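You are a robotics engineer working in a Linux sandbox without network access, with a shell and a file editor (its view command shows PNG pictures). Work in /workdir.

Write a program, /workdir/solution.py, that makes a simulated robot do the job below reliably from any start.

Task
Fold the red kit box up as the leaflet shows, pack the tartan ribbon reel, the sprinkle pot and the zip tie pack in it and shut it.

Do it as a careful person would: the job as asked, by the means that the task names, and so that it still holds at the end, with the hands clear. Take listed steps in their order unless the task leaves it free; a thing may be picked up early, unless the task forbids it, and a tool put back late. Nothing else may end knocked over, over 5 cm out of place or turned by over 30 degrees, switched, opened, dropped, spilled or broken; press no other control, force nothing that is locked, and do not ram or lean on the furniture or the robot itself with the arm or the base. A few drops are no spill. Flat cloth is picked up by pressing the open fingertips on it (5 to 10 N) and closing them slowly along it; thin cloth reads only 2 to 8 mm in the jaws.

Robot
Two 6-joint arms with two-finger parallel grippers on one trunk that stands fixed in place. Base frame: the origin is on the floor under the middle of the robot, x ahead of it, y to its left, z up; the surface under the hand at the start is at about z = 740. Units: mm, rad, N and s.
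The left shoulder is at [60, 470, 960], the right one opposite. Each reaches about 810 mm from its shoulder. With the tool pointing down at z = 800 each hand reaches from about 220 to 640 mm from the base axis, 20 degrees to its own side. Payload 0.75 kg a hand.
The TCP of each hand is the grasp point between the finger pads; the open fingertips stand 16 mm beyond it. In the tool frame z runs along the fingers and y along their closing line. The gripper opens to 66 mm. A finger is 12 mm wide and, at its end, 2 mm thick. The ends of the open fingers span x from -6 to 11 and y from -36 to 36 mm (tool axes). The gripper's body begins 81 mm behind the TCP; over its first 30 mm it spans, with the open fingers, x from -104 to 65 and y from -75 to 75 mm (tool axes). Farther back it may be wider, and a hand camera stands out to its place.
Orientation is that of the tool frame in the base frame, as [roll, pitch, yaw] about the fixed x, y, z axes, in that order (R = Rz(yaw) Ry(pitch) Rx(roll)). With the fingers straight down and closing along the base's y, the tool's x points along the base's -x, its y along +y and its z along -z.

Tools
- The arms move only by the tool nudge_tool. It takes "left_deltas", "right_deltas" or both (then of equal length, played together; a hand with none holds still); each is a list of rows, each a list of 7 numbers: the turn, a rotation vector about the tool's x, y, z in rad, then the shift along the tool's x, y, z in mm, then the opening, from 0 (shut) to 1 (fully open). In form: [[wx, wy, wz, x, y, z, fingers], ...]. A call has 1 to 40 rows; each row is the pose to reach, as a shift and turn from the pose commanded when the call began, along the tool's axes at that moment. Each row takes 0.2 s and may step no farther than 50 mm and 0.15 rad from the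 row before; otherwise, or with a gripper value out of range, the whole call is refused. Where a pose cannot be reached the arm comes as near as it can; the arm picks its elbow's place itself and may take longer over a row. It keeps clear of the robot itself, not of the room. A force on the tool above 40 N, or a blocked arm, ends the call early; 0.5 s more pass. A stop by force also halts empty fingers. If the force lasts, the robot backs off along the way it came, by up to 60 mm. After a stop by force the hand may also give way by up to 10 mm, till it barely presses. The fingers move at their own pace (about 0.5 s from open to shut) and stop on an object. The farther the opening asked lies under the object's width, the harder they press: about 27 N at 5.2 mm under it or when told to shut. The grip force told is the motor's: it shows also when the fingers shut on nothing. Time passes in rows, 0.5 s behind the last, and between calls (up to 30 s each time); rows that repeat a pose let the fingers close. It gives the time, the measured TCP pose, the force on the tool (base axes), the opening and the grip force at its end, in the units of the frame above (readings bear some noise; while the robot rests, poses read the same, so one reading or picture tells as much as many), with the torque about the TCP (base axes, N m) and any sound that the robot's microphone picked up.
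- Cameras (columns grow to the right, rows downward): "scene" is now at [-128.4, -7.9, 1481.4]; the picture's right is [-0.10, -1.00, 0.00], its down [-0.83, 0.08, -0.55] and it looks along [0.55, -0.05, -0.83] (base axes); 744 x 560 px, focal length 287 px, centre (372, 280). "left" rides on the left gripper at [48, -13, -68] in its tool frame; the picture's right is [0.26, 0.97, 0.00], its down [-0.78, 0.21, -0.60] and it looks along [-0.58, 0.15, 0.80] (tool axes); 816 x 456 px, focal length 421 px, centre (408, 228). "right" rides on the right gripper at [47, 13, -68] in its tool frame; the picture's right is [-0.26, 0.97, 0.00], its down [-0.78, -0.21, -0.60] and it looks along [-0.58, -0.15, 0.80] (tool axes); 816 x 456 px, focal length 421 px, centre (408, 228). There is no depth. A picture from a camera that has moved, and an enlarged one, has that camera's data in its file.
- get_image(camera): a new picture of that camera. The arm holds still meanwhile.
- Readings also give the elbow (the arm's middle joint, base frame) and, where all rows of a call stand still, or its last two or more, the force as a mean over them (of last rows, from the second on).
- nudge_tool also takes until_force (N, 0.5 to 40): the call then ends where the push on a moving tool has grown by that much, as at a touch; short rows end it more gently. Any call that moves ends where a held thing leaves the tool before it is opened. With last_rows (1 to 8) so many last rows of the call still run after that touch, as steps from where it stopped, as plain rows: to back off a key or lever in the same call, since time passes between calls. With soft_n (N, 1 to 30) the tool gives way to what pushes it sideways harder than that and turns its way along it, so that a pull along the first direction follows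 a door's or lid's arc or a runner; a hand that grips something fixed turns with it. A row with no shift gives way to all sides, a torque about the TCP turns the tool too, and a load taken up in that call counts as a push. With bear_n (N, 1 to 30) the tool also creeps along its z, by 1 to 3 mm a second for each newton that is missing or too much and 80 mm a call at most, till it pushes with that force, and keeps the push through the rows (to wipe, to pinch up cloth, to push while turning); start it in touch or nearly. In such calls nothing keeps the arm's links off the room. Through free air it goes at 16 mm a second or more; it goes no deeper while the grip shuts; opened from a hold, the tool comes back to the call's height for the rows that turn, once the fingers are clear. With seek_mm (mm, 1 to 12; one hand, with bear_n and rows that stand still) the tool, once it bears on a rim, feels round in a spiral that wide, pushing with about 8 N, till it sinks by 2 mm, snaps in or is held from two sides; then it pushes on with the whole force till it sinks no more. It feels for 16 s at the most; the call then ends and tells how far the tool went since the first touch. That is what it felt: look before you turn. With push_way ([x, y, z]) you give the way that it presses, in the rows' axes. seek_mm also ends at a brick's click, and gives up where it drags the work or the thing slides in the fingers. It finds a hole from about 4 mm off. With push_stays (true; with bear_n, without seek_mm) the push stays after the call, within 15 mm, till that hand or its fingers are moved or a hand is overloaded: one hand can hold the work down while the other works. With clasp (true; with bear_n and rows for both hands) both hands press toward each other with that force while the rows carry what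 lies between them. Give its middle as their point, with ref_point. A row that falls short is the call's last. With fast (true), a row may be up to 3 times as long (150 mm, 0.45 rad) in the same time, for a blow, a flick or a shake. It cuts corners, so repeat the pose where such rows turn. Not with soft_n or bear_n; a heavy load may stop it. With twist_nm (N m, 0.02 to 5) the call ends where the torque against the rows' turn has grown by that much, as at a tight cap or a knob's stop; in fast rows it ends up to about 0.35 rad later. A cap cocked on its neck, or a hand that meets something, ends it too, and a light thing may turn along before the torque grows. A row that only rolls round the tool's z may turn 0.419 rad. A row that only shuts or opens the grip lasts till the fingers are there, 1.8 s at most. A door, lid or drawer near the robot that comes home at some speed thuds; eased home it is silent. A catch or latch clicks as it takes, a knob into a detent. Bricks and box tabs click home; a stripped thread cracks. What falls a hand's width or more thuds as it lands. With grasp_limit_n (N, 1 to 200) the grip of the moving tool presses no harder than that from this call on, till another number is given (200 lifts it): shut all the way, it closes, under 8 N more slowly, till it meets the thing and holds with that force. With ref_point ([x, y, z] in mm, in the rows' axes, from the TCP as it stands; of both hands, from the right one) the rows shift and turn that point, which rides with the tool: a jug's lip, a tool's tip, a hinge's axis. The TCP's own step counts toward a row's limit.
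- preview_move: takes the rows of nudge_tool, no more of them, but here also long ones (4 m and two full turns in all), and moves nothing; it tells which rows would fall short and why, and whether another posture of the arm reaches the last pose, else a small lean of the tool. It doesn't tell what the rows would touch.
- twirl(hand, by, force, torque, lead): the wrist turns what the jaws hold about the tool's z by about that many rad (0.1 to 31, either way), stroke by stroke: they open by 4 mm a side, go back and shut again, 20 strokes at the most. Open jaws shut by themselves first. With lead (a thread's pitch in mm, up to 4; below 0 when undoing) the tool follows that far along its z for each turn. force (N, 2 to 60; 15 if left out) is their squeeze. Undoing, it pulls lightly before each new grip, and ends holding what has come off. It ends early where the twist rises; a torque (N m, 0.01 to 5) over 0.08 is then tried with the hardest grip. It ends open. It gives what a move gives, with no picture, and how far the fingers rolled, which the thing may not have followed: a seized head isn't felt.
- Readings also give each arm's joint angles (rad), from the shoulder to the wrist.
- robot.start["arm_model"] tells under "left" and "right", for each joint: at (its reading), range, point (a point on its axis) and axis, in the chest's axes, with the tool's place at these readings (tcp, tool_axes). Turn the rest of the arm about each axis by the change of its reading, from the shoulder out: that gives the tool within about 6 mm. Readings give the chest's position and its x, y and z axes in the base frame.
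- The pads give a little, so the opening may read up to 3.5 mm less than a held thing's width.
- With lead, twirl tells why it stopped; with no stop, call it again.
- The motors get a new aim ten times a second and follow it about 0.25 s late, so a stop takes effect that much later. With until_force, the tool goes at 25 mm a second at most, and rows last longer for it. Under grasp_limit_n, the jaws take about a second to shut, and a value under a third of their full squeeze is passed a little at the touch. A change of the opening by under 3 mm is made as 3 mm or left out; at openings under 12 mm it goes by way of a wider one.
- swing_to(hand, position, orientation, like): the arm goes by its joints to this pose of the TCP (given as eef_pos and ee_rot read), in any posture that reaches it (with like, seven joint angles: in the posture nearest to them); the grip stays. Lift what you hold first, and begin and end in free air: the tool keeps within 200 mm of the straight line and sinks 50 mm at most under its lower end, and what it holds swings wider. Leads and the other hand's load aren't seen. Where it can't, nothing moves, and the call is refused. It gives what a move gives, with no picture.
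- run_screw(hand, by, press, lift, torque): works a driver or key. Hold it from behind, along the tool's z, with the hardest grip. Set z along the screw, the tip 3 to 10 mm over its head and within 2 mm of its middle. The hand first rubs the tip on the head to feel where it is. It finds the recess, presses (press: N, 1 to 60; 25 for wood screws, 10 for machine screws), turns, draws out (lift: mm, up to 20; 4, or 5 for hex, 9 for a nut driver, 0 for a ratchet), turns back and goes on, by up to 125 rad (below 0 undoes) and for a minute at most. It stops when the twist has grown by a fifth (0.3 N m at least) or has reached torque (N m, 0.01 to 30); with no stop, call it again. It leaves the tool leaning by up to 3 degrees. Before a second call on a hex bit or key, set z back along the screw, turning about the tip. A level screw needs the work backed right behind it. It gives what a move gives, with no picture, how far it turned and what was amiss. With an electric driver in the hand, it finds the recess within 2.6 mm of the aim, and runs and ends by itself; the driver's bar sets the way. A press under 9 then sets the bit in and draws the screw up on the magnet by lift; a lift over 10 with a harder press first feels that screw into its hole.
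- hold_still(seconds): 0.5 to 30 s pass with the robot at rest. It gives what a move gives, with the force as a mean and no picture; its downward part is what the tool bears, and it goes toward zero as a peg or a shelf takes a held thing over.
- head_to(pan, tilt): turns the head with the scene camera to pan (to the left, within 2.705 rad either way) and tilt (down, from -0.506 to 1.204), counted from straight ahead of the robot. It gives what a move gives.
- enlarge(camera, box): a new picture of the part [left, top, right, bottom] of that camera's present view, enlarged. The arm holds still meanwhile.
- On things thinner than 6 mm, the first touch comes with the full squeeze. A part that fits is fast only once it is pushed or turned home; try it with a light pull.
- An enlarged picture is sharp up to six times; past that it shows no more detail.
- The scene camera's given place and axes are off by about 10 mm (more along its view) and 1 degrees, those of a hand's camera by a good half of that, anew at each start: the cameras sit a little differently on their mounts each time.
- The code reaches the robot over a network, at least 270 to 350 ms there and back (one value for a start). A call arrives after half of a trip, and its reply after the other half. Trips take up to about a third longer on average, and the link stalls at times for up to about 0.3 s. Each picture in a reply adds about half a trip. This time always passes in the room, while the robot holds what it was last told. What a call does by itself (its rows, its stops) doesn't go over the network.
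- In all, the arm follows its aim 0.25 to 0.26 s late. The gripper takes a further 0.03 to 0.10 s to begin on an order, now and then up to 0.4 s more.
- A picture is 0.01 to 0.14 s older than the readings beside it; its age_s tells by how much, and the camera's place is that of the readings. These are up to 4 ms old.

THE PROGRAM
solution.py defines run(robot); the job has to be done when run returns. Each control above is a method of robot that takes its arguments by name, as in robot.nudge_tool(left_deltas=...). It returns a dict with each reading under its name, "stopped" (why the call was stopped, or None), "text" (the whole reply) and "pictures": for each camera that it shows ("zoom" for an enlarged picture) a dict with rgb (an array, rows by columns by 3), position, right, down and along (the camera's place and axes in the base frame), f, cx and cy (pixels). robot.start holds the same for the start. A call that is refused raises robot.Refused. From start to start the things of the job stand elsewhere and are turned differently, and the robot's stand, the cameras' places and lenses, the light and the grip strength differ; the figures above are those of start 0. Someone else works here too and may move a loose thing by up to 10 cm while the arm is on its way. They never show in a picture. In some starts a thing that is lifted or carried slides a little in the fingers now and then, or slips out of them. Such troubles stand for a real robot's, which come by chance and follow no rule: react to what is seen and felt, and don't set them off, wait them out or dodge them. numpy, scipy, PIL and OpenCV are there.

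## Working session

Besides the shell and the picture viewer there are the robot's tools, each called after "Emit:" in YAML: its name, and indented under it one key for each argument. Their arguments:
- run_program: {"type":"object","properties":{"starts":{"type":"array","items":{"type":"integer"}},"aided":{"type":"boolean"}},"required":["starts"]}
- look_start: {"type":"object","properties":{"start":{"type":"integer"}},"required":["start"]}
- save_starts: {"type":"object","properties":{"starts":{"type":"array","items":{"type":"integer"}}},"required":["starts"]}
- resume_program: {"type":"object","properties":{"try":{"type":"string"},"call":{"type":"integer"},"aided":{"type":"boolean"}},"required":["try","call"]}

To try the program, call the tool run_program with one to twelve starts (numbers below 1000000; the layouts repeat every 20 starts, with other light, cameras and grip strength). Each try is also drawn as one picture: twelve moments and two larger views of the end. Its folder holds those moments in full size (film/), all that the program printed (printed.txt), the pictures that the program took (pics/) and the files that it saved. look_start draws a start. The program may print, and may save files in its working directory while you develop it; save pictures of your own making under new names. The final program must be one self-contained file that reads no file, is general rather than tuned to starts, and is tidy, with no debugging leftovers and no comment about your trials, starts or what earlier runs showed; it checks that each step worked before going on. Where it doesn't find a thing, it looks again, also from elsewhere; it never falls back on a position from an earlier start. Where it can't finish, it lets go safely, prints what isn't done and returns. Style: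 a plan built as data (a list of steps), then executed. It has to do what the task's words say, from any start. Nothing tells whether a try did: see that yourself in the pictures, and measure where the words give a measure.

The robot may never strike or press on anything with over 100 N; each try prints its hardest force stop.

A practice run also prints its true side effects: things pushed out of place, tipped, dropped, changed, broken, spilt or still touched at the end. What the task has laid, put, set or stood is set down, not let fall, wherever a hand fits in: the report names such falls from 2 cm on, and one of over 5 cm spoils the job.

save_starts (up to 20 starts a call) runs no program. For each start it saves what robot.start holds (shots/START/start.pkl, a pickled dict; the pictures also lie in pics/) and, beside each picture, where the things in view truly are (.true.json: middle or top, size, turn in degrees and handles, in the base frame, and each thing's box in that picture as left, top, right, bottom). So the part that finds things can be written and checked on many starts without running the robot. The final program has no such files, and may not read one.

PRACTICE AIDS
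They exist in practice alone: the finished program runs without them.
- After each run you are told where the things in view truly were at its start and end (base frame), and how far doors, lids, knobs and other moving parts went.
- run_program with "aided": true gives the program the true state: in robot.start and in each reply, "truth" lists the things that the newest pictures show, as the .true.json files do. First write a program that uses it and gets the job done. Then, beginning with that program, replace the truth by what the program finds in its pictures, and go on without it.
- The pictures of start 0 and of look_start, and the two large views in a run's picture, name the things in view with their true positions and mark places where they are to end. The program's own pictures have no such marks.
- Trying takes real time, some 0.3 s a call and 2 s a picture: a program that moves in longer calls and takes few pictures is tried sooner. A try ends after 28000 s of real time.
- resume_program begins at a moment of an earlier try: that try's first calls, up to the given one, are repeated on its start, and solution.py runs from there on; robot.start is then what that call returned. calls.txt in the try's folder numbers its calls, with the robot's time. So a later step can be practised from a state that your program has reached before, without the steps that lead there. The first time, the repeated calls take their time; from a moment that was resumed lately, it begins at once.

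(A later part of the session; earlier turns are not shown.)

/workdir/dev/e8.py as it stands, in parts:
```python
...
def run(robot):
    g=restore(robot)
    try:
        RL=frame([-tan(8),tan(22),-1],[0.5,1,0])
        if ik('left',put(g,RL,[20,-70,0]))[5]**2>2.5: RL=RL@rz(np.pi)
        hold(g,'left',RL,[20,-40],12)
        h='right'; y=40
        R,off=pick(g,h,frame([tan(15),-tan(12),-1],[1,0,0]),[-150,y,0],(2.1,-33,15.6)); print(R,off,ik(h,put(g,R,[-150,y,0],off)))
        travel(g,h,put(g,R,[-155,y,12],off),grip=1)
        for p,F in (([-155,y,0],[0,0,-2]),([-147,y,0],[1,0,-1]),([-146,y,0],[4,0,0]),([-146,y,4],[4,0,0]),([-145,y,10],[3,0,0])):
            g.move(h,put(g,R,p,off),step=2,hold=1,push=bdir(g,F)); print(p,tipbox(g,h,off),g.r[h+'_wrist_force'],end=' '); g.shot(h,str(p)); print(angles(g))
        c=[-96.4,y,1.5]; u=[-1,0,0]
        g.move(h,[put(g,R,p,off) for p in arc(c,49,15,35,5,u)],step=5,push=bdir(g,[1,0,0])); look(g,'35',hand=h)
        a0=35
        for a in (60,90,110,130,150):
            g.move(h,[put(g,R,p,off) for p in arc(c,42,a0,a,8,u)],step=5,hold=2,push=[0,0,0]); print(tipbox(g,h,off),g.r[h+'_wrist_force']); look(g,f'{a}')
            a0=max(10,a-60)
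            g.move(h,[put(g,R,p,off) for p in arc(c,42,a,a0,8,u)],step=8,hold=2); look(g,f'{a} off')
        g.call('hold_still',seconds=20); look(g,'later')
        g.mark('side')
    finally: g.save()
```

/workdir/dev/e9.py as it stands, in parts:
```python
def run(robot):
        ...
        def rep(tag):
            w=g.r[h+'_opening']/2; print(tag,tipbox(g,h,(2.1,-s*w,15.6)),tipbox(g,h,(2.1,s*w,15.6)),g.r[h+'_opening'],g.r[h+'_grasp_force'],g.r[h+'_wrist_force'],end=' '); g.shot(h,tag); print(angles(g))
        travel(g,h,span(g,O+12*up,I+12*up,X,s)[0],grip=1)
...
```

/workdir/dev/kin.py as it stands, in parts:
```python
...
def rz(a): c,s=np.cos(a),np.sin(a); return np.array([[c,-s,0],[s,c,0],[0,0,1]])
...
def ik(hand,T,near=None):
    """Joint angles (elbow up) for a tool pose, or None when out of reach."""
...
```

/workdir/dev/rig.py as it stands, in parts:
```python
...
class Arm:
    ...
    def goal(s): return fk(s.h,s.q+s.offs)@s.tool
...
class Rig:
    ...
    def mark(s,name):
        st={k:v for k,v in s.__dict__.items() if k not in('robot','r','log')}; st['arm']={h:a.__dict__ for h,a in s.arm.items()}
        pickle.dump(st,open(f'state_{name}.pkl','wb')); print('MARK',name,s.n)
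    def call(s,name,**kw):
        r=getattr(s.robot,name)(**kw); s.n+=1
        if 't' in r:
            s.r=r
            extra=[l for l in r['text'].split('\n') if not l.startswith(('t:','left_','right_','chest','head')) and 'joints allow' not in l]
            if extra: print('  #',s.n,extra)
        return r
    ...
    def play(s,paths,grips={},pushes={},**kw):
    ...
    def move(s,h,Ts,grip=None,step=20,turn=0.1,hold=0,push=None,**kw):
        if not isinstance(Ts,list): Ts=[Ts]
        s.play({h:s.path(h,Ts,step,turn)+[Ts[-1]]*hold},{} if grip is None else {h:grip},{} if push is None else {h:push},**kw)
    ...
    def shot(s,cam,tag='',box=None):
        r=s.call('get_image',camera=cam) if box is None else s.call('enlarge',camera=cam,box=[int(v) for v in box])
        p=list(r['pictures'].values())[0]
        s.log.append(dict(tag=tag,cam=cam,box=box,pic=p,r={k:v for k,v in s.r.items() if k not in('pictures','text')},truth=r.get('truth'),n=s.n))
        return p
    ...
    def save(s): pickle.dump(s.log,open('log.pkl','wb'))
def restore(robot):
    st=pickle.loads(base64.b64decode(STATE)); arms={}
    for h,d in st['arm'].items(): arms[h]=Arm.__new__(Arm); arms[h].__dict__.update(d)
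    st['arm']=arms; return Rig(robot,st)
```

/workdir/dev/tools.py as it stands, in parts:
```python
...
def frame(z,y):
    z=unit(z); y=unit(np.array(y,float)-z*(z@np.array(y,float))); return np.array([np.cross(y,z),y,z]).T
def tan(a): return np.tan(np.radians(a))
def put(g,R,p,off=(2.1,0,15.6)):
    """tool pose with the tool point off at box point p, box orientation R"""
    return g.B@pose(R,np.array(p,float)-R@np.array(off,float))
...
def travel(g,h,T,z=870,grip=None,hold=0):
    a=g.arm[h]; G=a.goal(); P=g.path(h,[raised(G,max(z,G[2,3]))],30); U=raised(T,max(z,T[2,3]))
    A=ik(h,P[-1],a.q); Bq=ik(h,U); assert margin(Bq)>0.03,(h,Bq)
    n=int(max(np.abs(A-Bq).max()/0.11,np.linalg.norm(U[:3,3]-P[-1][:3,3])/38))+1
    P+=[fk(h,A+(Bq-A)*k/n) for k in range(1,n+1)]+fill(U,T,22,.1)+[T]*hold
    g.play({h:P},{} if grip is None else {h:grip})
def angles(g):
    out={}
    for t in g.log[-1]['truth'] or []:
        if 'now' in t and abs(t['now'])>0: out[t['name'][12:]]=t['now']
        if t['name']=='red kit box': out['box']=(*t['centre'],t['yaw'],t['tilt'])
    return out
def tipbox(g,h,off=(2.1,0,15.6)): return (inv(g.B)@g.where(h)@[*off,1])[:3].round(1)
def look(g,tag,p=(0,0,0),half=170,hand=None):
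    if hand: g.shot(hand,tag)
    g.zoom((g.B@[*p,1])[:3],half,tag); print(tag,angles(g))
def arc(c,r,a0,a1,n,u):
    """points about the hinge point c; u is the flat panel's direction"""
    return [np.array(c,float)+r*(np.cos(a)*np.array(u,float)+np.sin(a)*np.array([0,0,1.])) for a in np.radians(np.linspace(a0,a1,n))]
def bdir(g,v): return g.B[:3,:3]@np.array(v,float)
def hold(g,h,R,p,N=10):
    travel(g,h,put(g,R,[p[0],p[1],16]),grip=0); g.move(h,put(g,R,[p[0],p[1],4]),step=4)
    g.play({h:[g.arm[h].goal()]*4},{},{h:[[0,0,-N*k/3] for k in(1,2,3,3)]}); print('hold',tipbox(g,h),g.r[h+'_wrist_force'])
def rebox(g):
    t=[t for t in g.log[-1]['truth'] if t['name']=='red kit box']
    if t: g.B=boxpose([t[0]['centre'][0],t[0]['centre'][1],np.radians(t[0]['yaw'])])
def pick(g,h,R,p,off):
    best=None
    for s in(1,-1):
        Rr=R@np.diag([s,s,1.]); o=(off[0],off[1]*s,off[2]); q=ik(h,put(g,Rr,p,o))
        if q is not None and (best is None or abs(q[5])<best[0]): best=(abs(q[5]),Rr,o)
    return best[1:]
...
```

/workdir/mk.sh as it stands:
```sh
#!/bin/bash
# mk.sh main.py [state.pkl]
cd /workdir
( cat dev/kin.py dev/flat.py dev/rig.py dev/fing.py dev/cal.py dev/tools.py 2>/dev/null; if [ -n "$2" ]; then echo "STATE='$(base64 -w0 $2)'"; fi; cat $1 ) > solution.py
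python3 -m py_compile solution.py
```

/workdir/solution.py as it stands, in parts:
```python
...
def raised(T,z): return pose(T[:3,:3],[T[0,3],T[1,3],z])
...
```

Emit:
resume_program:
  try: "011_start14"
  call: 37
  aided: true

```text
start 14: the program ran to its end; ended at 166 s after 34 calls; force stops 0; side effects: none; picture: runs/017_start14/film.png
truly, at the start (base frame, mm): red kit box middle [374.0, -83.0, 741.0], turned -180.0 degrees; tartan ribbon reel middle [309.0, 228.0, 756.0], turned -92.0 degrees; red kit box inside top [374.0, -85.0, 743.0], turned -180.0 degrees; sprinkle pot middle [394.0, 225.0, 757.0], turned -92.0 degrees; zip tie pack middle [479.0, 222.0, 754.0], turned -92.0 degrees; towel middle [480.0, 433.0, 761.0], its own corners [[614.0, 447.0, 742.0], [541.0, 495.0, 741.0], [345.0, 369.0, 763.0], [471.0, 448.0, 783.0]], 21% lying open; trims tray middle [399.0, 225.0, 746.0], turned -92.0 degrees; red kit box front wall middle [373.0, 44.0, 741.0], turned to -0.0 degrees (shut 90.0, open 0.0); red kit box right side middle [252.0, -84.0, 741.0], turned to 0.0 degrees (shut 90.0, open 0.0); red kit box wall top middle [373.0, 73.0, 741.0], turned to -0.0 degrees (shut 90.0, open 0.0); red kit box right front ear middle [251.0, 44.0, 741.0], turned to -0.0 degrees (shut 90.0, open 0.0); red kit box left side middle [496.0, -83.0, 741.0], turned to 0.0 degrees (shut 90.0, open 0.0); red kit box inner wall middle [373.0, 101.0, 741.0], turned to 0.0 degrees (shut 90.0, open 0.0); red kit box back wall middle [375.0, -211.0, 741.0], turned to -0.0 degrees (shut 90.0, open 0.0); red kit box left front ear middle [495.0, 45.0, 741.0], turned to -0.0 degrees (shut 90.0, open 0.0); red kit box right back ear middle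 [253.0, -211.0, 741.0], turned to 0.0 degrees (shut 90.0, open 0.0)
truly, at the end (base frame, mm): red kit box middle [364.0, -87.0, 742.0], turned -178.0 degrees; tartan ribbon reel middle [309.0, 228.0, 756.0], turned -92.0 degrees; red kit box inside top [364.0, -89.0, 743.0], turned -178.0 degrees; sprinkle pot middle [394.0, 225.0, 757.0], turned -92.0 degrees; zip tie pack middle [479.0, 222.0, 754.0], turned -92.0 degrees; red kit box left side middle [486.0, -83.0, 742.0], turned to 0.3 degrees (shut 90.0, open 0.0); red kit box left front ear middle [482.0, 44.0, 742.0], turned to 0.0 degrees (shut 90.0, open 0.0); red kit box left back ear middle [489.0, -210.0, 742.0], turned to 0.0 degrees (shut 90.0, open 0.0); red kit box front wall middle [360.0, 40.0, 742.0], turned to 0.0 degrees (shut 90.0, open 0.0); red kit box back wall middle [367.0, -214.0, 741.0], turned to -0.0 degrees (shut 90.0, open 0.0); leaflet middle [682.0, -47.0, 873.0], turned -91.0 degrees; red kit box wall top middle [359.0, 69.0, 742.0], turned to -0.0 degrees (shut 90.0, open 0.0); red kit box inner wall middle [358.0, 98.0, 742.0], turned to 0.0 degrees (shut 90.0, open 0.0); red kit box right side middle [241.0, -91.0, 741.0], turned to -0.0 degrees (shut 90.0, open 0.0); red kit box left lid wing middle [483.0, -336.0, 742.0], turned to 0.0 degrees (shut 90.0, open 0.0); red kit box right front ear middle [238.0, 37.0, 742.0], turned to 0.0 degrees (shut 90.0, open 0.0)
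truly, parts that move: red kit box front wall turns from 90 (shut) to 0 (open) degrees: -0 at the start, -0 to -0 on the way, 0 at the end; red kit box right side turns from 90 (shut) to 0 (open) degrees: 0 at the start, 0 to 0 on the way, -0 at the end; red kit box wall top turns from 90 (shut) to 0 (open) degrees: -0 at the start, -0 to -0 on the way, -0 at the end; red kit box right front ear turns from 90 (shut) to 0 (open) degrees: -0 at the start, -0 to -0 on the way, 0 at the end; red kit box left side turns from 90 (shut) to 0 (open) degrees: 0 at the start, 0 to 0.3 on the way, 0.3 at the end; red kit box inner wall turns from 90 (shut) to 0 (open) degrees: 0 at the start, 0 to 0 on the way, 0 at the end; red kit box back wall turns from 90 (shut) to 0 (open) degrees: -0 at the start, -0 to -0 on the way, -0 at the end; red kit box left front ear turns from 90 (shut) to 0 (open) degrees: -0 at the start, -0 to -0 on the way, 0 at the end
1 [ 0.71658057  1.16524998  0.62921895  0.03343899  1.38506051 -0.8621064 ]
pinch [-152.1    0.8   -0.8] [-92.    1.    2.2] 60.2 2.0 [9.0, 6.3, 19.8] {'box': (375.0, -83.0, 741.0, -180.0, 0)}
8 [-139.2    1.2    6.3] [-95.1   1.2   2.6] 44.3 0.1 [8.7, 7.3, 9.0] {'box': (377.0, -83.0, 741.0, -180.0, 0)}
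set {'box': (372.0, -84.0, 742.0, -179.0, 0)}
pinch [-153.4    0.5   -0.8] [-89.5   0.5   2.2] 64.0 4.0 [-2.6, -3.4, 15.9] {'box': (372.0, -84.0, 741.0, -179.0, 0)}
8 [-140.7    0.6    6.6] [-91.5   0.6   2.7] 49.3 0.0 [8.3, 10.3, 4.8] {'box': (375.0, -83.0, 741.0, -180.0, 0)}
set {'box': (374.0, -84.0, 742.0, -179.0, 0)}
pinch [-150.2   -0.6   -0.9] [-92.9  -0.4   2. ] 57.4 3.3 [-9.1, -8.2, 18.6] {'box': (376.0, -84.0, 741.0, -179.0, 0)}
16 [-139.3    0.2   13. ] [-94.6   0.2   2.9] 45.8 0.0 [8.9, 9.6, 7.4] {'box': (375.0, -84.0, 741.0, -179.0, 0), 'left side': 0.1}
set {'box': (369.0, -86.0, 742.0, -179.0, 0), 'left side': 0.1}
pinch [-145.9    1.3   -0.7] [-92.9   1.3   2. ] 53.0 4.6 [8.5, 6.4, 5.6] {'box': (367.0, -86.0, 741.0, -179.0, 0), 'left side': 0.2}
30 [-134.     0.9   23.8] [-93.6   0.9   3.8] 45.1 0.0 [6.2, 8.3, 6.7] {'box': (368.0, -86.0, 741.0, -179.0, 0), 'left side': 0.3}
set {'box': (364.0, -87.0, 742.0, -178.0, 0), 'left side': 0.3}
end {'box': (364.0, -87.0, 742.0, -178.0, 0), 'left side': 0.3}
MARK pinched 71
```

```bash
cd /workdir && cat > dev/e10.py <<'E'
def run(robot):
    g=restore(robot)
    try:
        RL=frame([-tan(25),tan(25),-1],[0.5,1,0])
        if ik('left',put(g,RL,[20,-70,0]))[5]**2>2.5: RL=RL@rz(np.pi)
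        hold(g,'left',RL,[40,0],18); g.mark('held')
        h='right'; y=10; c=[-96.4,y,1.5]; u=[-1,0,0]
        def rep(tag):
            w=g.r[h+'_opening']/2; print(tag,tipbox(g,h,(2.1,np.sign(off[1])*w,15.6)),g.r[h+'_opening'],g.r[h+'_grasp_force'],g.r[h+'_wrist_force'],end=' '); g.shot(h,tag); print(angles(g))
        for F in (2,4):
            R,off=pick(g,h,frame([tan(10),-tan(10),-1],[1,0,0]),[-150,y,0],(2.1,-33,15.6))
            travel(g,h,put(g,R,[-152,y,12],off),grip=1)
            g.move(h,put(g,R,[-152,y,0],off),step=3,hold=1,push=[0,0,-6]); rep('down')
            T=g.arm[h].goal()
            g.play({h:[T]*12},{h:20/66},{h:[[0,0,-6+k*.5] for k in range(12)]},grasp_limit_n=F); rep('pinch')
            a0=0
            for a in (4,8,12,16,22,30,40):
                g.move(h,[put(g,R,p+[-5.4,0,-1.5],off) for p in arc(c,50.2,a0,a,4,u)[1:]],step=2,push=[0,0,0]); rep(str(a)); a0=a
                if a>4 and angles(g).get('left side',0)<3: break
            else: break
            g.move(h,put(g,R,[-152,y,25],off),grip=1,hold=1); look(g,'set'); rebox(g)
        look(g,'end'); g.mark('pinched')
    finally: g.save()
E
./mk.sh dev/e10.py runs/011_start14/state_cal.pkl
```

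```text
(no output)
```

Emit:
resume_program:
  try: "011_start14"
  call: 37
  aided: true

```text
start 14: the program ran to its end; ended at 152 s after 28 calls; force stops 0; side effects: kit box is still touched; picture: runs/018_start14/film.png
truly, at the start (base frame, mm): red kit box middle [374.0, -83.0, 741.0], turned -180.0 degrees; tartan ribbon reel middle [309.0, 228.0, 756.0], turned -92.0 degrees; red kit box inside top [374.0, -85.0, 743.0], turned -180.0 degrees; sprinkle pot middle [394.0, 225.0, 757.0], turned -92.0 degrees; zip tie pack middle [479.0, 222.0, 754.0], turned -92.0 degrees; towel middle [480.0, 433.0, 761.0], its own corners [[614.0, 447.0, 742.0], [541.0, 495.0, 741.0], [345.0, 369.0, 763.0], [471.0, 448.0, 783.0]], 21% lying open; trims tray middle [399.0, 225.0, 746.0], turned -92.0 degrees; red kit box front wall middle [373.0, 44.0, 741.0], turned to -0.0 degrees (shut 90.0, open 0.0); red kit box right side middle [252.0, -84.0, 741.0], turned to 0.0 degrees (shut 90.0, open 0.0); red kit box wall top middle [373.0, 73.0, 741.0], turned to -0.0 degrees (shut 90.0, open 0.0); red kit box right front ear middle [251.0, 44.0, 741.0], turned to -0.0 degrees (shut 90.0, open 0.0); red kit box left side middle [496.0, -83.0, 741.0], turned to 0.0 degrees (shut 90.0, open 0.0); red kit box inner wall middle [373.0, 101.0, 741.0], turned to 0.0 degrees (shut 90.0, open 0.0); red kit box back wall middle [375.0, -211.0, 741.0], turned to -0.0 degrees (shut 90.0, open 0.0); red kit box left front ear middle [495.0, 45.0, 741.0], turned to -0.0 degrees (shut 90.0, open 0.0); red kit box right back ear middle [253.0, -211.0, 741.0], turned to 0.0 degrees (shut 90.0, open 0.0)
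truly, at the end (base frame, mm): red kit box middle [372.0, -85.0, 741.0], turned 179.0 degrees; tartan ribbon reel middle [309.0, 228.0, 756.0], turned -92.0 degrees; red kit box inside top [372.0, -87.0, 743.0], turned 179.0 degrees; sprinkle pot middle [394.0, 225.0, 757.0], turned -92.0 degrees; zip tie pack middle [479.0, 222.0, 754.0], turned -92.0 degrees; red kit box left side middle [494.0, -86.0, 741.0], turned to -0.0 degrees (shut 90.0, open 0.0); red kit box right side middle [249.0, -84.0, 742.0], turned to 0.0 degrees (shut 90.0, open 0.0); red kit box left back ear middle [492.0, -213.0, 742.0], turned to 0.0 degrees (shut 90.0, open 0.0); red kit box front wall middle [373.0, 42.0, 742.0], turned to 0.0 degrees (shut 90.0, open 0.0); red kit box back wall middle [370.0, -212.0, 741.0], turned to 0.0 degrees (shut 90.0, open 0.0); red kit box left front ear middle [495.0, 41.0, 742.0], turned to 0.0 degrees (shut 90.0, open 0.0); red kit box right front ear middle [251.0, 44.0, 742.0], turned to 0.0 degrees (shut 90.0, open 0.0); red kit box right back ear middle [248.0, -211.0, 742.0], turned to 0.0 degrees (shut 90.0, open 0.0); red kit box wall top middle [373.0, 71.0, 742.0], turned to -0.0 degrees (shut 90.0, open 0.0); red kit box inner wall middle [374.0, 100.0, 742.0], turned to -0.0 degrees (shut 90.0, open 0.0); leaflet middle [682.0, -47.0, 873.0], turned -91.0 degrees
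truly, parts that move: red kit box front wall turns from 90 (shut) to 0 (open) degrees: -0 at the start, -0 to -0 on the way, 0 at the end; red kit box right side turns from 90 (shut) to 0 (open) degrees: 0 at the start, 0 to 0 on the way, 0 at the end; red kit box wall top turns from 90 (shut) to 0 (open) degrees: -0 at the start, -0 to -0 on the way, -0 at the end; red kit box right front ear turns from 90 (shut) to 0 (open) degrees: -0 at the start, -0 to -0 on the way, 0 at the end; red kit box left side turns from 90 (shut) to 0 (open) degrees: 0 at the start, 0 to 8.6 on the way, -0 at the end; red kit box inner wall turns from 90 (shut) to 0 (open) degrees: 0 at the start, 0 to 0 on the way, -0 at the end; red kit box back wall turns from 90 (shut) to 0 (open) degrees: -0 at the start, -0 to -0 on the way, 0 at the end; red kit box left front ear turns from 90 (shut) to 0 (open) degrees: -0 at the start, -0 to -0 on the way, 0 at the end
hold [39.9  2.5  5.7] [-0.2, 0.2, 20.5]
MARK held 40
down [-148.6   10.1    0.2] 65.1 0.1 [1.8, 0.9, 13.4] {'box': (374.0, -84.0, 741.0, -180.0, 0)}
pinch [-147.    12.2    0.4] 46.2 2.3 [8.5, 4.4, 3.4] {'box': (373.0, -84.0, 741.0, 180.0, 0), 'left side': 0.2}
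4 [-131.5   10.9    8.1] 29.4 0.0 [0.4, -0.5, -4.7] {'box': (373.0, -84.0, 741.0, 180.0, 0), 'left side': 0.1}
8 [-126.5   11.3   11.9] 20.5 0.1 [-1.3, -0.9, -4.3] {'box': (373.0, -84.0, 741.0, 180.0, 0), 'left side': 0.1}
set {'box': (373.0, -84.0, 741.0, 180.0, 0), 'left side': 0.1}
down [-148.4   11.     0.1] 64.8 0.0 [-6.2, -4.9, 15.6] {'box': (373.0, -84.0, 741.0, 180.0, 0)}
pinch [-146.6   15.     0.5] 41.8 3.2 [-6.3, -7.3, 2.9] {'box': (372.0, -84.0, 741.0, 180.0, 0), 'left side': 0.2}
4 [-145.4   16.4    7.2] 41.8 3.9 [23.8, 13.1, -6.8] {'box': (372.0, -85.0, 741.0, 179.0, 0), 'left side': 7.8}
8 [-145.1   16.5    7.7] 41.8 4.1 [12.2, 5.1, -8.1] {'box': (372.0, -85.0, 741.0, 179.0, 0), 'left side': 8.6}
12 [-130.6   10.4   14.7] 28.6 0.0 [14.8, 11.1, -4.5] {'box': (372.0, -85.0, 741.0, 179.0, 0)}
set {'box': (372.0, -85.0, 741.0, 179.0, 0)}
end {'box': (372.0, -85.0, 741.0, 179.0, 0)}
MARK pinched 65
```

```bash
cd /workdir && cat runs/012_start14/printed.txt | cut -c1-220; python3 - <<'E'
import pickle
L=pickle.load(open('runs/012_start14/log.pkl','rb'))
for i in (5,6,7,12,13,14):
    print(i,[(t['name'][12:],t.get('now'),t['centre'][2]) for t in L[i]['truth'] if 'now' in t])
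E
```

```text
[0.97004783 0.83358251 1.35372663 0.1090877  0.622618   0.40056935]
hold [  1.7 -70.3   3.6] [-0.3, -0.1, 17.7]
held {'box': (374.0, -83.0, 741.0, -180.0, 0)}
MARK held 41
12 [-0.06815238  0.37495626  2.23848215  0.38946797  0.57789442 -0.40191285]
[0, 398, 0] [  3.6 397.6  -1. ] [-3.3, -1.0, 10.5] {'box': (374.0, -83.0, 741.0, -180.0, 0)}
[0, 390, 0] [  3.1 396.9  -1.2] [0.0, -11.6, 11.8] {'box': (374.0, -83.0, 741.0, -180.0, 0)}
[0, 389, 0] [  2.3 390.5  -1. ] [1.0, -8.0, 5.3] {'box': (374.0, -83.0, 741.0, -180.0, 0)}
[0, 389, 3] [  2.2 390.1   3.8] [4.7, -7.5, -6.5] {'box': (374.0, -83.0, 741.0, -180.0, 0), 'lid': 0.9}
[0, 388, 7] [  1.8 390.1   7.1] [3.6, -7.6, -6.6] {'box': (374.0, -83.0, 741.0, -180.0, 0), 'lid': 1.3}
[0, 385, 14] [  2.4 389.5  14.9] [-1.7, -9.1, -6.8] {'box': (374.0, -83.0, 741.0, -180.0, 0), 'lid': 2.6}
{'box': (374.0, -83.0, 741.0, -180.0, 0)}
25 [-0.21891608  0.41326939  2.21048369  0.66242036  0.73500461 -0.76646261]
[0, 398, 0] [  4.7 398.9  -1.3] [-4.4, -1.4, 9.3] {'box': (374.0, -83.0, 741.0, -180.0, 0)}
[0, 390, 0] [  1.1 390.2   0.6] [7.8, -4.9, -5.9] {'box': (374.0, -83.0, 741.0, -180.0, 0)}
[0, 389, 0] [  0.5 389.4   1.1] [4.9, -10.4, -4.9] {'box': (374.0, -83.0, 741.0, -180.0, 0)}
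[0, 389, 3] [  0.6 389.7   4.7] [7.2, -8.0, -6.9] {'box': (374.0, -83.0, 741.0, -180.0, 0), 'lid flap': 0.1, 'lid': 0.9}
[0, 388, 7] [  1.2 389.4   8. ] [3.0, -7.7, -6.4] {'box': (374.0, -83.0, 741.0, -180.0, 0), 'lid flap': 0.3, 'lid': 1.3}
[0, 385, 14] [  1.5 388.9  14.3] [4.3, -8.5, -7.1] {'box': (374.0, -83.0, 741.0, -180.0, 0), 'lid flap': 0.9, 'lid': 2.3}
{'box': (374.0, -83.0, 741.0, -180.0, 0), 'lid flap': 1.0}
40 [-0.36997712  0.51023206  2.14456714  0.81520017  0.96669311 -1.01253948]
[0, 398, 0] [  1.5 398.3  -1.4] [-5.2, 1.9, 4.7] {'box': (374.0, -83.0, 741.0, -180.0, 0), 'lid flap': 1.0}
[0, 390, 0] [  0.7 390.    0.8] [7.1, -5.5, -5.8] {'box': (374.0, -83.0, 741.0, -180.0, 0), 'lid flap': 1.0}
[0, 389, 0] [  0.9 385.3   1.8] [6.8, -2.2, -5.9] {'box': (374.0, -83.0, 741.0, -180.0, 0)}
[0, 389, 3] [  2.7 383.3   4.1] [7.4, -1.9, -5.8] {'box': (374.0, -83.0, 741.0, -180.0, 0)}
[0, 388, 7] [  3.1 383.1   7.3] [2.8, -0.8, -7.6] {'box': (374.0, -83.0, 741.0, -180.0, 0)}
[0, 385, 14] [  2.2 381.8  14.9] [5.8, -1.3, -7.0] {'box': (374.0, -83.0, 741.0, -180.0, 0)}
{'box': (374.0, -83.0, 741.0, -180.0, 0)}
5 [('lid flap', -0.0, 749.0), ('front wall', 0.0, 741.0), ('wall top', -0.0, 742.0), ('inner wall', -0.0, 742.0), ('lid', 1.3, 745.0), ('right front ear', 0.0, 742.0), ('left front ear', 0.0, 742.0), ('right side', 0.0, 741.0), ('left side', 0.0, 741.0), ('right lid wing', 0.0, 745.0), ('left lid wing', 0.0, 745.0)]
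6 [('lid flap', -0.0, 756.0), ('front wall', 0.0, 741.0), ('wall top', -0.0, 742.0), ('inner wall', -0.0, 742.0), ('lid', 2.6, 748.0), ('right front ear', 0.0, 742.0), ('left front ear', 0.0, 742.0), ('right side', 0.0, 741.0), ('left side', 0.0, 741.0), ('right lid wing', 0.0, 749.0), ('left lid wing', 0.0, 749.0)]
7 [('lid flap', 0.0, 742.0), ('front wall', 0.0, 742.0), ('wall top', -0.0, 742.0), ('inner wall', -0.0, 742.0), ('lid', 0.0, 741.0), ('right front ear', 0.0, 742.0), ('left front ear', 0.0, 742.0), ('right side', 0.0, 741.0), ('left side', 0.0, 741.0), ('left lid wing', 0.0, 742.0), ('right lid wing', 0.0, 742.0)]
12 [('lid flap', 0.3, 748.0), ('front wall', 0.0, 741.0), ('wall top', -0.0, 742.0), ('inner wall', -0.0, 742.0), ('lid', 1.3, 744.0), ('right front ear', 0.0, 742.0), ('left front ear', 0.0, 742.0), ('right side', 0.0, 741.0), ('left side', 0.0, 741.0), ('left lid wing', 0.0, 744.0), ('right lid wing', 0.0, 744.0)]
13 [('lid flap', 0.9, 753.0), ('front wall', 0.0, 741.0), ('wall top', -0.0, 742.0), ('inner wall', -0.0, 742.0), ('lid', 2.3, 747.0), ('right front ear', 0.0, 742.0), ('left front ear', 0.0, 742.0), ('right side', 0.0, 741.0), ('left side', 0.0, 741.0), ('left lid wing', 0.0, 747.0), ('right lid wing', 0.0, 747.0)]
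14 [('lid flap', 1.0, 742.0), ('front wall', 0.0, 742.0), ('wall top', -0.0, 742.0), ('inner wall', -0.0, 742.0), ('right front ear', 0.0, 742.0), ('lid', 0.0, 741.0), ('left front ear', 0.0, 742.0), ('right side', 0.0, 741.0), ('left side', 0.0, 742.0), ('left lid wing', 0.0, 742.0), ('right lid wing', 0.0, 742.0)]
```

```bash
cd /workdir && cat > dev/e10.py <<'E'
def run(robot):
    g=restore(robot)
    try:
        RL=frame([-tan(20),tan(25),-1],[0.5,1,0])
        if ik('left',put(g,RL,[20,-70,0]))[5]**2>2.5: RL=RL@rz(np.pi)
        hold(g,'left',RL,[60,0],24); g.mark('held')
        h='right'; y=0; c=[-96.4,y,1.5]; u=[-1,0,0]
        def rep(tag):
            w=g.r[h+'_opening']/2; print(tag,tipbox(g,h,(2.1,np.sign(off[1])*w,15.6)),g.r[h+'_opening'],g.r[h+'_grasp_force'],g.r[h+'_wrist_force'],end=' '); g.shot(h,tag); print(angles(g))
        for F,th in ((9,4),(13,4)):
            R,off=pick(g,h,frame([tan(th),0,-1],[1,0,0]),[-150,y,0],(2.1,-33,15.6))
            travel(g,h,put(g,R,[-156,y,12],off),grip=1)
            g.move(h,put(g,R,[-154,y,-1],off),step=3,hold=1,push=[0,0,-5]); rep('down')
            g.move(h,put(g,R,[-146.6,y,-1],off),step=2,hold=2,push=bdir(g,[F,0,-6])); rep('pinch')
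            a0=0
            for a in (4,8,12,16,22,30,40):
                g.move(h,[put(g,R,p+[0,0,-2.5],off) for p in arc(c,50.2,a0,a,4,u)[1:]],step=2,push=bdir(g,[F,0,0])); rep(str(a)); a0=a
                if a>4 and angles(g).get('left side',0)<3: break
            else: break
            g.move(h,put(g,R,[-152,y,25],off),grip=1,hold=1,push=[0,0,0]); look(g,'set'); rebox(g)
        look(g,'end'); g.mark('pinched')
    finally: g.save()
E
./mk.sh dev/e10.py runs/011_start14/state_cal.pkl
```

```text
(no output)
```

Emit:
resume_program:
  try: "011_start14"
  call: 37
  aided: true

```text
start 14: the program crashed; ended at 106 s after 3 calls; force stops 0; side effects: kit box is still touched; picture: runs/019_start14/film.png
truly, at the start (base frame, mm): red kit box middle [374.0, -83.0, 741.0], turned -180.0 degrees; tartan ribbon reel middle [309.0, 228.0, 756.0], turned -92.0 degrees; red kit box inside top [374.0, -85.0, 743.0], turned -180.0 degrees; sprinkle pot middle [394.0, 225.0, 757.0], turned -92.0 degrees; zip tie pack middle [479.0, 222.0, 754.0], turned -92.0 degrees; towel middle [480.0, 433.0, 761.0], its own corners [[614.0, 447.0, 742.0], [541.0, 495.0, 741.0], [345.0, 369.0, 763.0], [471.0, 448.0, 783.0]], 21% lying open; trims tray middle [399.0, 225.0, 746.0], turned -92.0 degrees; red kit box front wall middle [373.0, 44.0, 741.0], turned to -0.0 degrees (shut 90.0, open 0.0); red kit box right side middle [252.0, -84.0, 741.0], turned to 0.0 degrees (shut 90.0, open 0.0); red kit box wall top middle [373.0, 73.0, 741.0], turned to -0.0 degrees (shut 90.0, open 0.0); red kit box right front ear middle [251.0, 44.0, 741.0], turned to -0.0 degrees (shut 90.0, open 0.0); red kit box left side middle [496.0, -83.0, 741.0],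 turned to 0.0 degrees (shut 90.0, open 0.0); red kit box inner wall middle [373.0, 101.0, 741.0], turned to 0.0 degrees (shut 90.0, open 0.0); red kit box back wall middle [375.0, -211.0, 741.0], turned to -0.0 degrees (shut 90.0, open 0.0); red kit box left front ear middle [495.0, 45.0, 741.0], turned to -0.0 degrees (shut 90.0, open 0.0); red kit box right back ear middle [253.0, -211.0, 741.0], turned to 0.0 degrees (shut 90.0, open 0.0)
truly, at the end (base frame, mm): red kit box middle [374.0, -84.0, 741.0], turned -180.0 degrees; tartan ribbon reel middle [309.0, 228.0, 756.0], turned -92.0 degrees; red kit box inside top [374.0, -85.0, 743.0], turned -180.0 degrees; sprinkle pot middle [394.0, 225.0, 757.0], turned -92.0 degrees; zip tie pack middle [479.0, 222.0, 754.0], turned -92.0 degrees; red kit box right side middle [252.0, -84.0, 741.0], turned to 0.0 degrees (shut 90.0, open 0.0); red kit box right front ear middle [251.0, 43.0, 742.0], turned to 0.0 degrees (shut 90.0, open 0.0); red kit box front wall middle [373.0, 44.0, 742.0], turned to 0.0 degrees (shut 90.0, open 0.0); red kit box right back ear middle [253.0, -211.0, 741.0], turned to 0.0 degrees (shut 90.0, open 0.0); red kit box back wall middle [375.0, -211.0, 741.0], turned to 0.0 degrees (shut 90.0, open 0.0); red kit box wall top middle [373.0, 73.0, 742.0], turned to -0.0 degrees (shut 90.0, open 0.0); red kit box left side middle [496.0, -83.0, 742.0], turned to 0.0 degrees (shut 90.0, open 0.0); red kit box inner wall middle [373.0, 101.0, 742.0], turned to -0.0 degrees (shut 90.0, open 0.0); red kit box left front ear middle [495.0, 45.0, 742.0], turned to 0.0 degrees (shut 90.0, open 0.0); red kit box left back ear middle [497.0, -210.0, 741.0], turned to 0.0 degrees (shut 90.0, open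 0.0); red kit box right lid wing middle [263.0, -337.0, 741.0], turned to 0.0 degrees (shut 90.0, open 0.0)
truly, parts that move: red kit box front wall turns from 90 (shut) to 0 (open) degrees: -0 at the start, -0 to -0 on the way, 0 at the end; red kit box right side turns from 90 (shut) to 0 (open) degrees: 0 at the start, 0 to 0 on the way, 0 at the end; red kit box wall top turns from 90 (shut) to 0 (open) degrees: -0 at the start, -0 to -0 on the way, -0 at the end; red kit box right front ear turns from 90 (shut) to 0 (open) degrees: -0 at the start, -0 to -0 on the way, 0 at the end; red kit box left side turns from 90 (shut) to 0 (open) degrees: 0 at the start, 0 to 0 on the way, 0 at the end; red kit box inner wall turns from 90 (shut) to 0 (open) degrees: 0 at the start, 0 to 0 on the way, -0 at the end; red kit box back wall turns from 90 (shut) to 0 (open) degrees: -0 at the start, -0 to -0 on the way, 0 at the end; red kit box left front ear turns from 90 (shut) to 0 (open) degrees: -0 at the start, -0 to -0 on the way, 0 at the end
hold [60.8  2.7  5.2] [3.1, -10.5, 22.7]
MARK held 40
Traceback (most recent call last):
  File "solution.py", line 334, in run
    travel(g,h,put(g,R,[-156,y,12],off),grip=1)
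    ~~~~~~^^^^^^^^^^^^^^^^^^^^^^^^^^^^^^^^^^^^^
  File "solution.py", line 288, in travel
    A=ik(h,P[-1],a.q); Bq=ik(h,U); assert margin(Bq)>0.03,(h,Bq)
                                          ^^^^^^^^^^^^^^^
AssertionError: ('right', None)
```

```bash
cd /workdir && sed -i 's/RL=frame(\[-tan(20),tan(25),-1\]/RL=frame([-tan(15),tan(35),-1]/; s/hold(g,.left.,RL,\[60,0\],24)/hold(g,"left",RL,[60,70],24)/; s/y=0; c=/y=70; c=/' dev/e10.py && ./mk.sh dev/e10.py runs/011_start14/state_cal.pkl && python3 - <<'E'
exec(open('solution.py').read())
class R: start={}
g=restore(R)
RL=frame([-tan(15),tan(35),-1],[0.5,1,0])
print(ik('left',put(g,RL,[60,70,0])),ik('left',raised(put(g,RL,[60,70,0]),870)))
R,off=pick(g,'right',frame([tan(4),0,-1],[1,0,0]),[-150,70,0],(2.1,-33,15.6))
T=put(g,R,[-156,70,0],off);print(ik('right',T),ik('right',raised(T,870)))
E
```

```text
[ 1.18194552  1.01378363  1.10456141  0.03601314  0.38026525 -2.56031687] [ 1.18194552  0.80500863  1.08680697  0.02344119  0.60669989 -2.54613318]
[ 0.61441708  0.9610948   1.0402872   0.04313176  1.19764625 -0.97435031] [ 0.61441708  0.80594154  0.94898645  0.04048772  1.44388726 -0.96374538]
```

Emit:
resume_program:
  try: "011_start14"
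  call: 37
  aided: true

```text
start 14: the program ran to its end; ended at 151 s after 40 calls; force stops 0; side effects: kit box is still touched; kit box left side is still touched; picture: runs/020_start14/film.png
truly, at the start (base frame, mm): red kit box middle [374.0, -83.0, 741.0], turned -180.0 degrees; tartan ribbon reel middle [309.0, 228.0, 756.0], turned -92.0 degrees; red kit box inside top [374.0, -85.0, 743.0], turned -180.0 degrees; sprinkle pot middle [394.0, 225.0, 757.0], turned -92.0 degrees; zip tie pack middle [479.0, 222.0, 754.0], turned -92.0 degrees; towel middle [480.0, 433.0, 761.0], its own corners [[614.0, 447.0, 742.0], [541.0, 495.0, 741.0], [345.0, 369.0, 763.0], [471.0, 448.0, 783.0]], 21% lying open; trims tray middle [399.0, 225.0, 746.0], turned -92.0 degrees; red kit box front wall middle [373.0, 44.0, 741.0], turned to -0.0 degrees (shut 90.0, open 0.0); red kit box right side middle [252.0, -84.0, 741.0], turned to 0.0 degrees (shut 90.0, open 0.0); red kit box wall top middle [373.0, 73.0, 741.0], turned to -0.0 degrees (shut 90.0, open 0.0); red kit box right front ear middle [251.0, 44.0, 741.0], turned to -0.0 degrees (shut 90.0, open 0.0); red kit box left side middle [496.0, -83.0, 741.0], turned to 0.0 degrees (shut 90.0, open 0.0); red kit box inner wall middle [373.0, 101.0, 741.0], turned to 0.0 degrees (shut 90.0, open 0.0); red kit box back wall middle [375.0, -211.0, 741.0], turned to -0.0 degrees (shut 90.0, open 0.0); red kit box left front ear middle [495.0, 45.0, 741.0], turned to -0.0 degrees (shut 90.0, open 0.0); red kit box right back ear middle [253.0, -211.0, 741.0], turned to 0.0 degrees (shut 90.0, open 0.0)
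truly, at the end (base frame, mm): red kit box middle [367.0, -85.0, 741.0], turned 179.0 degrees; tartan ribbon reel middle [309.0, 228.0, 756.0], turned -92.0 degrees; red kit box inside top [367.0, -87.0, 743.0], turned 179.0 degrees; sprinkle pot middle [394.0, 225.0, 757.0], turned -92.0 degrees; zip tie pack middle [479.0, 222.0, 754.0], turned -92.0 degrees; red kit box left back ear middle [482.0, -213.0, 758.0], turned to 0.0 degrees (shut 90.0, open 0.0); red kit box left side middle [483.0, -87.0, 758.0], turned to 39.9 degrees (shut 90.0, open 0.0); red kit box right side middle [245.0, -84.0, 742.0], turned to 0.0 degrees (shut 90.0, open 0.0); red kit box right back ear middle [243.0, -211.0, 742.0], turned to 0.0 degrees (shut 90.0, open 0.0); red kit box back wall middle [365.0, -213.0, 741.0], turned to 0.0 degrees (shut 90.0, open 0.0); red kit box left lid wing middle [476.0, -339.0, 742.0], turned to -0.0 degrees (shut 90.0, open 0.0); red kit box lid middle [364.0, -335.0, 742.0], turned to -0.0 degrees (shut 90.0, open 0.0); red kit box right lid wing middle [252.0, -337.0, 742.0], turned to 0.0 degrees (shut 90.0, open 0.0); red kit box left front ear middle [484.0, 41.0, 758.0], turned to 0.0 degrees (shut 90.0, open 0.0); red kit box right front ear middle [246.0, 43.0, 742.0], turned to 0.0 degrees (shut 90.0, open 0.0); red kit box front wall middle [368.0, 42.0, 742.0], turned to 0.0 degrees (shut 90.0, open 0.0)
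truly, parts that move: red kit box front wall turns from 90 (shut) to 0 (open) degrees: -0 at the start, -0 to -0 on the way, 0 at the end; red kit box right side turns from 90 (shut) to 0 (open) degrees: 0 at the start, 0 to 0 on the way, 0 at the end; red kit box wall top turns from 90 (shut) to 0 (open) degrees: -0 at the start, -0 to -0 on the way, -0 at the end; red kit box right front ear turns from 90 (shut) to 0 (open) degrees: -0 at the start, -0 to -0 on the way, 0 at the end; red kit box left side turns from 90 (shut) to 0 (open) degrees: 0 at the start, 0 to 39.9 on the way, 39.9 at the end; red kit box inner wall turns from 90 (shut) to 0 (open) degrees: 0 at the start, 0 to 0 on the way, -0 at the end; red kit box back wall turns from 90 (shut) to 0 (open) degrees: -0 at the start, -0 to -0 on the way, 0 at the end; red kit box left front ear turns from 90 (shut) to 0 (open) degrees: -0 at the start, -0 to -0 on the way, 0 at the end
hold [59.9 72.3  5.4] [5.5, -13.1, 25.1]
MARK held 40
down [-150.6   71.1   -1.2] 65.3 0.1 [0.1, 0.6, 13.2] {'box': (374.0, -83.0, 741.0, -180.0, 0)}
pinch [-147.    71.8   -0.8] 65.9 0.4 [23.3, 7.7, -3.3] {'box': (373.0, -84.0, 741.0, -180.0, 0)}
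4 [-146.1   72.2    2.5] 65.9 0.1 [20.3, 6.6, -7.4] {'box': (373.0, -84.0, 741.0, 180.0, 0), 'left side': 3.9}
8 [-145.3   72.4    5.9] 65.9 0.4 [20.8, 7.4, -7.2] {'box': (372.0, -84.0, 741.0, 180.0, 0), 'left side': 7.5}
12 [-144.9   72.7    7.9] 65.9 0.6 [22.2, 6.8, -8.0] {'box': (372.0, -84.0, 741.0, 180.0, 0), 'left side': 9.7}
16 [-143.9   72.9   10.9] 65.9 0.1 [21.2, 7.1, -7.9] {'box': (372.0, -84.0, 741.0, 180.0, 0), 'left side': 13.3}
22 [-128.2   64.1   12.6] 65.9 0.0 [5.5, 5.1, -4.8] {'box': (371.0, -84.0, 741.0, 180.0, 0), 'left side': 0.2}
set {'box': (371.0, -84.0, 741.0, 180.0, 0), 'left side': 0.2}
down [-153.    72.6   -1.1] 65.0 0.1 [4.2, 1.6, 14.8] {'box': (371.0, -84.0, 741.0, 180.0, 0), 'left side': 0.2}
pinch [-146.1   71.2   -0.8] 66.1 0.0 [27.1, 9.0, -1.3] {'box': (370.0, -85.0, 741.0, 180.0, 0), 'left side': 0.1}
4 [-145.6   71.6    2.8] 66.1 0.0 [22.2, 6.4, -5.8] {'box': (370.0, -85.0, 741.0, 180.0, 0), 'left side': 4.4}
8 [-145.1   71.7    5.4] 66.1 0.1 [24.3, 7.2, -6.7] {'box': (370.0, -85.0, 741.0, 180.0, 0), 'left side': 7.2}
12 [-143.9   72.1    8.1] 65.9 0.2 [23.2, 7.1, -6.9] {'box': (369.0, -85.0, 741.0, 179.0, 0), 'left side': 10.5}
16 [-142.7   72.4   11.3] 66.1 0.2 [26.7, 7.9, -6.0] {'box': (368.0, -85.0, 741.0, 179.0, 0), 'left side': 13.9}
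22 [-140.8   72.8   15. ] 65.9 0.3 [24.3, 6.5, -7.5] {'box': (368.0, -85.0, 741.0, 179.0, 0), 'left side': 18.4}
30 [-137.3   72.7   22.9] 65.9 0.7 [22.8, 5.5, -4.3] {'box': (367.0, -85.0, 741.0, 179.0, 0), 'left side': 28.0}
40 [-131.7   72.6   31.4] 65.9 0.3 [20.5, 5.0, -3.0] {'box': (367.0, -85.0, 741.0, 179.0, 0), 'left side': 39.7}
end {'box': (367.0, -85.0, 741.0, 179.0, 0), 'left side': 39.8}
MARK pinched 77
```

```bash
cd /workdir && cat > dev/e11.py <<'E'
def run(robot):
    g=restore(robot)
    try:
        h='right'; y=70; c=[-96.4,y,1.5]; u=[-1,0,0]
        g.shot(h); look(g,'start'); rebox(g)
        def rep(tag):
            w=g.r[h+'_opening']/2; print(tag,tipbox(g,h,(2.1,np.sign(off[1])*w,15.6)),g.r[h+'_opening'],g.r[h+'_grasp_force'],g.r[h+'_wrist_force'],end=' '); look(g,tag)
        R,off=pick(g,h,frame([tan(4),0,-1],[1,0,0]),[-150,y,0],(2.1,-33,15.6))
        g.move(h,[put(g,R,p,off) for p in ([-130,y,35],[-120,y,36])],step=3,push=bdir(g,[4,0,0]),hold=1); rep('60')
        R,off=pick(g,h,frame([tan(15),0,-1],[1,0,0]),[-150,y,0],(2.1,-28,15.6))
        g.move(h,put(g,R,[-118,y,34],off),grip=56/66,push=bdir(g,[2,0,0]),hold=1); rep('60')
        a0=60
        for a in (60,90,110,130,150):
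            g.move(h,[put(g,R,p,off) for p in arc(c,40,a0,a-2,8,u)],step=5,hold=2,push=bdir(g,[2,0,0])); rep(f'{a}')
            a0=max(20,a-50)
            g.move(h,[put(g,R,p,off) for p in arc(c,40,a-2,a0,8,u)],step=8,hold=2,push=[0,0,0]); rep(f'{a} off')
        g.call('hold_still',seconds=25); look(g,'later')
        g.mark('side')
    finally: g.save()
E
./mk.sh dev/e11.py runs/020_start14/state_pinched.pkl
```

```text
(no output)
```

Emit:
resume_program:
  try: "020_start14"
  call: 77
  aided: true

```text
start 14: the program ran to its end; ended at 223 s after 28 calls; force stops 0; side effects: kit box is still touched; picture: runs/021_start14/film.png
truly, at the start (base frame, mm): red kit box middle [374.0, -83.0, 741.0], turned -180.0 degrees; tartan ribbon reel middle [309.0, 228.0, 756.0], turned -92.0 degrees; red kit box inside top [374.0, -85.0, 743.0], turned -180.0 degrees; sprinkle pot middle [394.0, 225.0, 757.0], turned -92.0 degrees; zip tie pack middle [479.0, 222.0, 754.0], turned -92.0 degrees; towel middle [480.0, 433.0, 761.0], its own corners [[614.0, 447.0, 742.0], [541.0, 495.0, 741.0], [345.0, 369.0, 763.0], [471.0, 448.0, 783.0]], 21% lying open; trims tray middle [399.0, 225.0, 746.0], turned -92.0 degrees; red kit box front wall middle [373.0, 44.0, 741.0], turned to -0.0 degrees (shut 90.0, open 0.0); red kit box right side middle [252.0, -84.0, 741.0], turned to 0.0 degrees (shut 90.0, open 0.0); red kit box wall top middle [373.0, 73.0, 741.0], turned to -0.0 degrees (shut 90.0, open 0.0); red kit box right front ear middle [251.0, 44.0, 741.0], turned to -0.0 degrees (shut 90.0, open 0.0); red kit box left side middle [496.0, -83.0, 741.0], turned to 0.0 degrees (shut 90.0, open 0.0); red kit box inner wall middle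 [373.0, 101.0, 741.0], turned to 0.0 degrees (shut 90.0, open 0.0); red kit box back wall middle [375.0, -211.0, 741.0], turned to -0.0 degrees (shut 90.0, open 0.0); red kit box left front ear middle [495.0, 45.0, 741.0], turned to -0.0 degrees (shut 90.0, open 0.0); red kit box right back ear middle [253.0, -211.0, 741.0], turned to 0.0 degrees (shut 90.0, open 0.0)
truly, at the end (base frame, mm): red kit box middle [367.0, -85.0, 741.0], turned 180.0 degrees; tartan ribbon reel middle [309.0, 228.0, 756.0], turned -92.0 degrees; red kit box inside top [367.0, -87.0, 743.0], turned 180.0 degrees; sprinkle pot middle [394.0, 225.0, 757.0], turned -92.0 degrees; zip tie pack middle [479.0, 222.0, 754.0], turned -92.0 degrees; red kit box right side middle [245.0, -84.0, 742.0], turned to 0.0 degrees (shut 90.0, open 0.0); red kit box right back ear middle [245.0, -211.0, 742.0], turned to 0.0 degrees (shut 90.0, open 0.0); red kit box back wall middle [367.0, -212.0, 741.0], turned to 0.0 degrees (shut 90.0, open 0.0); red kit box left back ear middle [488.0, -213.0, 748.0], turned to 0.0 degrees (shut 90.0, open 0.0); red kit box left side middle [489.0, -86.0, 748.0], turned to 15.0 degrees (shut 90.0, open 0.0); red kit box lid middle [366.0, -334.0, 742.0], turned to -0.0 degrees (shut 90.0, open 0.0); red kit box right lid wing middle [254.0, -337.0, 742.0], turned to 0.0 degrees (shut 90.0, open 0.0); red kit box left lid wing middle [478.0, -339.0, 742.0], turned to -0.0 degrees (shut 90.0, open 0.0); red kit box right front ear middle [246.0, 43.0, 742.0], turned to 0.0 degrees (shut 90.0, open 0.0); red kit box front wall middle [368.0, 42.0, 742.0], turned to 0.0 degrees (shut 90.0, open 0.0); red kit box left front ear middle [489.0, 42.0, 748.0], turned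 to 0.0 degrees (shut 90.0, open 0.0)
truly, parts that move: red kit box front wall turns from 90 (shut) to 0 (open) degrees: -0 at the start, -0 to -0 on the way, 0 at the end; red kit box right side turns from 90 (shut) to 0 (open) degrees: 0 at the start, 0 to 0 on the way, 0 at the end; red kit box wall top turns from 90 (shut) to 0 (open) degrees: -0 at the start, -0 to -0 on the way, -0 at the end; red kit box right front ear turns from 90 (shut) to 0 (open) degrees: -0 at the start, -0 to -0 on the way, 0 at the end; red kit box left side turns from 90 (shut) to 0 (open) degrees: 0 at the start, 0 to 40.1 on the way, 15 at the end; red kit box inner wall turns from 90 (shut) to 0 (open) degrees: 0 at the start, 0 to 0 on the way, -0 at the end; red kit box back wall turns from 90 (shut) to 0 (open) degrees: -0 at the start, -0 to -0 on the way, 0 at the end; red kit box left front ear turns from 90 (shut) to 0 (open) degrees: -0 at the start, -0 to -0 on the way, 0 at the end
start {'box': (367.0, -85.0, 741.0, 179.0, 0), 'left side': 40.1}
60 [-115.3   66.9   34.7] 65.9 0.0 [11.9, 9.5, -3.8] 60 {'box': (367.0, -85.0, 741.0, 179.0, 0), 'left side': 17.7}
60 [-114.7   69.6   33. ] 56.0 0.0 [-12.8, -8.7, 1.4] 60 {'box': (367.0, -85.0, 741.0, 179.0, 0), 'left side': 17.7}
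60 [-114.9   68.5   34.6] 56.0 0.1 [-7.8, -5.9, 1.0] 60 {'box': (367.0, -85.0, 741.0, 179.0, 0), 'left side': 17.7}
60 off [-135.6   69.3   14.7] 56.0 0.0 [5.7, 4.7, 1.4] 60 off {'box': (367.0, -85.0, 741.0, 179.0, 0), 'left side': 16.8}
90 [-95.1  68.5  40.8] 56.0 0.1 [11.1, 7.6, -3.1] 90 {'box': (367.0, -85.0, 741.0, 179.0, 0), 'left side': 15.0}
90 off [-127.2   70.4   26.5] 56.0 0.1 [-14.2, -8.4, 1.5] 90 off {'box': (367.0, -85.0, 741.0, 180.0, 0), 'left side': 15.0}
110 [-81.7  68.1  40.1] 56.0 0.0 [10.0, 7.9, -3.2] 110 {'box': (367.0, -85.0, 741.0, 180.0, 0), 'left side': 15.0}
110 off [-116.7   70.4   35.5] 56.0 0.0 [-12.7, -9.4, 2.1] 110 off {'box': (367.0, -85.0, 741.0, 180.0, 0), 'left side': 15.0}
130 [-75.5  70.   38.6] 56.0 0.1 [17.1, 7.3, 0.9] 130 {'box': (367.0, -85.0, 741.0, 180.0, 0), 'left side': 15.0}
130 off [-103.9   70.5   39.6] 56.0 0.1 [-11.4, -7.7, 1.7] 130 off {'box': (367.0, -85.0, 741.0, 180.0, 0), 'left side': 15.0}
150 [-70.9  74.1  31. ] 56.0 0.1 [16.4, 2.2, 1.5] 150 {'box': (367.0, -85.0, 741.0, 180.0, 0), 'left side': 15.0}
150 off [-90.   70.2  40.3] 56.0 0.0 [-11.6, -8.6, 1.4] 150 off {'box': (367.0, -85.0, 741.0, 180.0, 0), 'left side': 15.0}
later {'box': (367.0, -85.0, 741.0, 180.0, 0), 'left side': 15.0}
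MARK side 105
```

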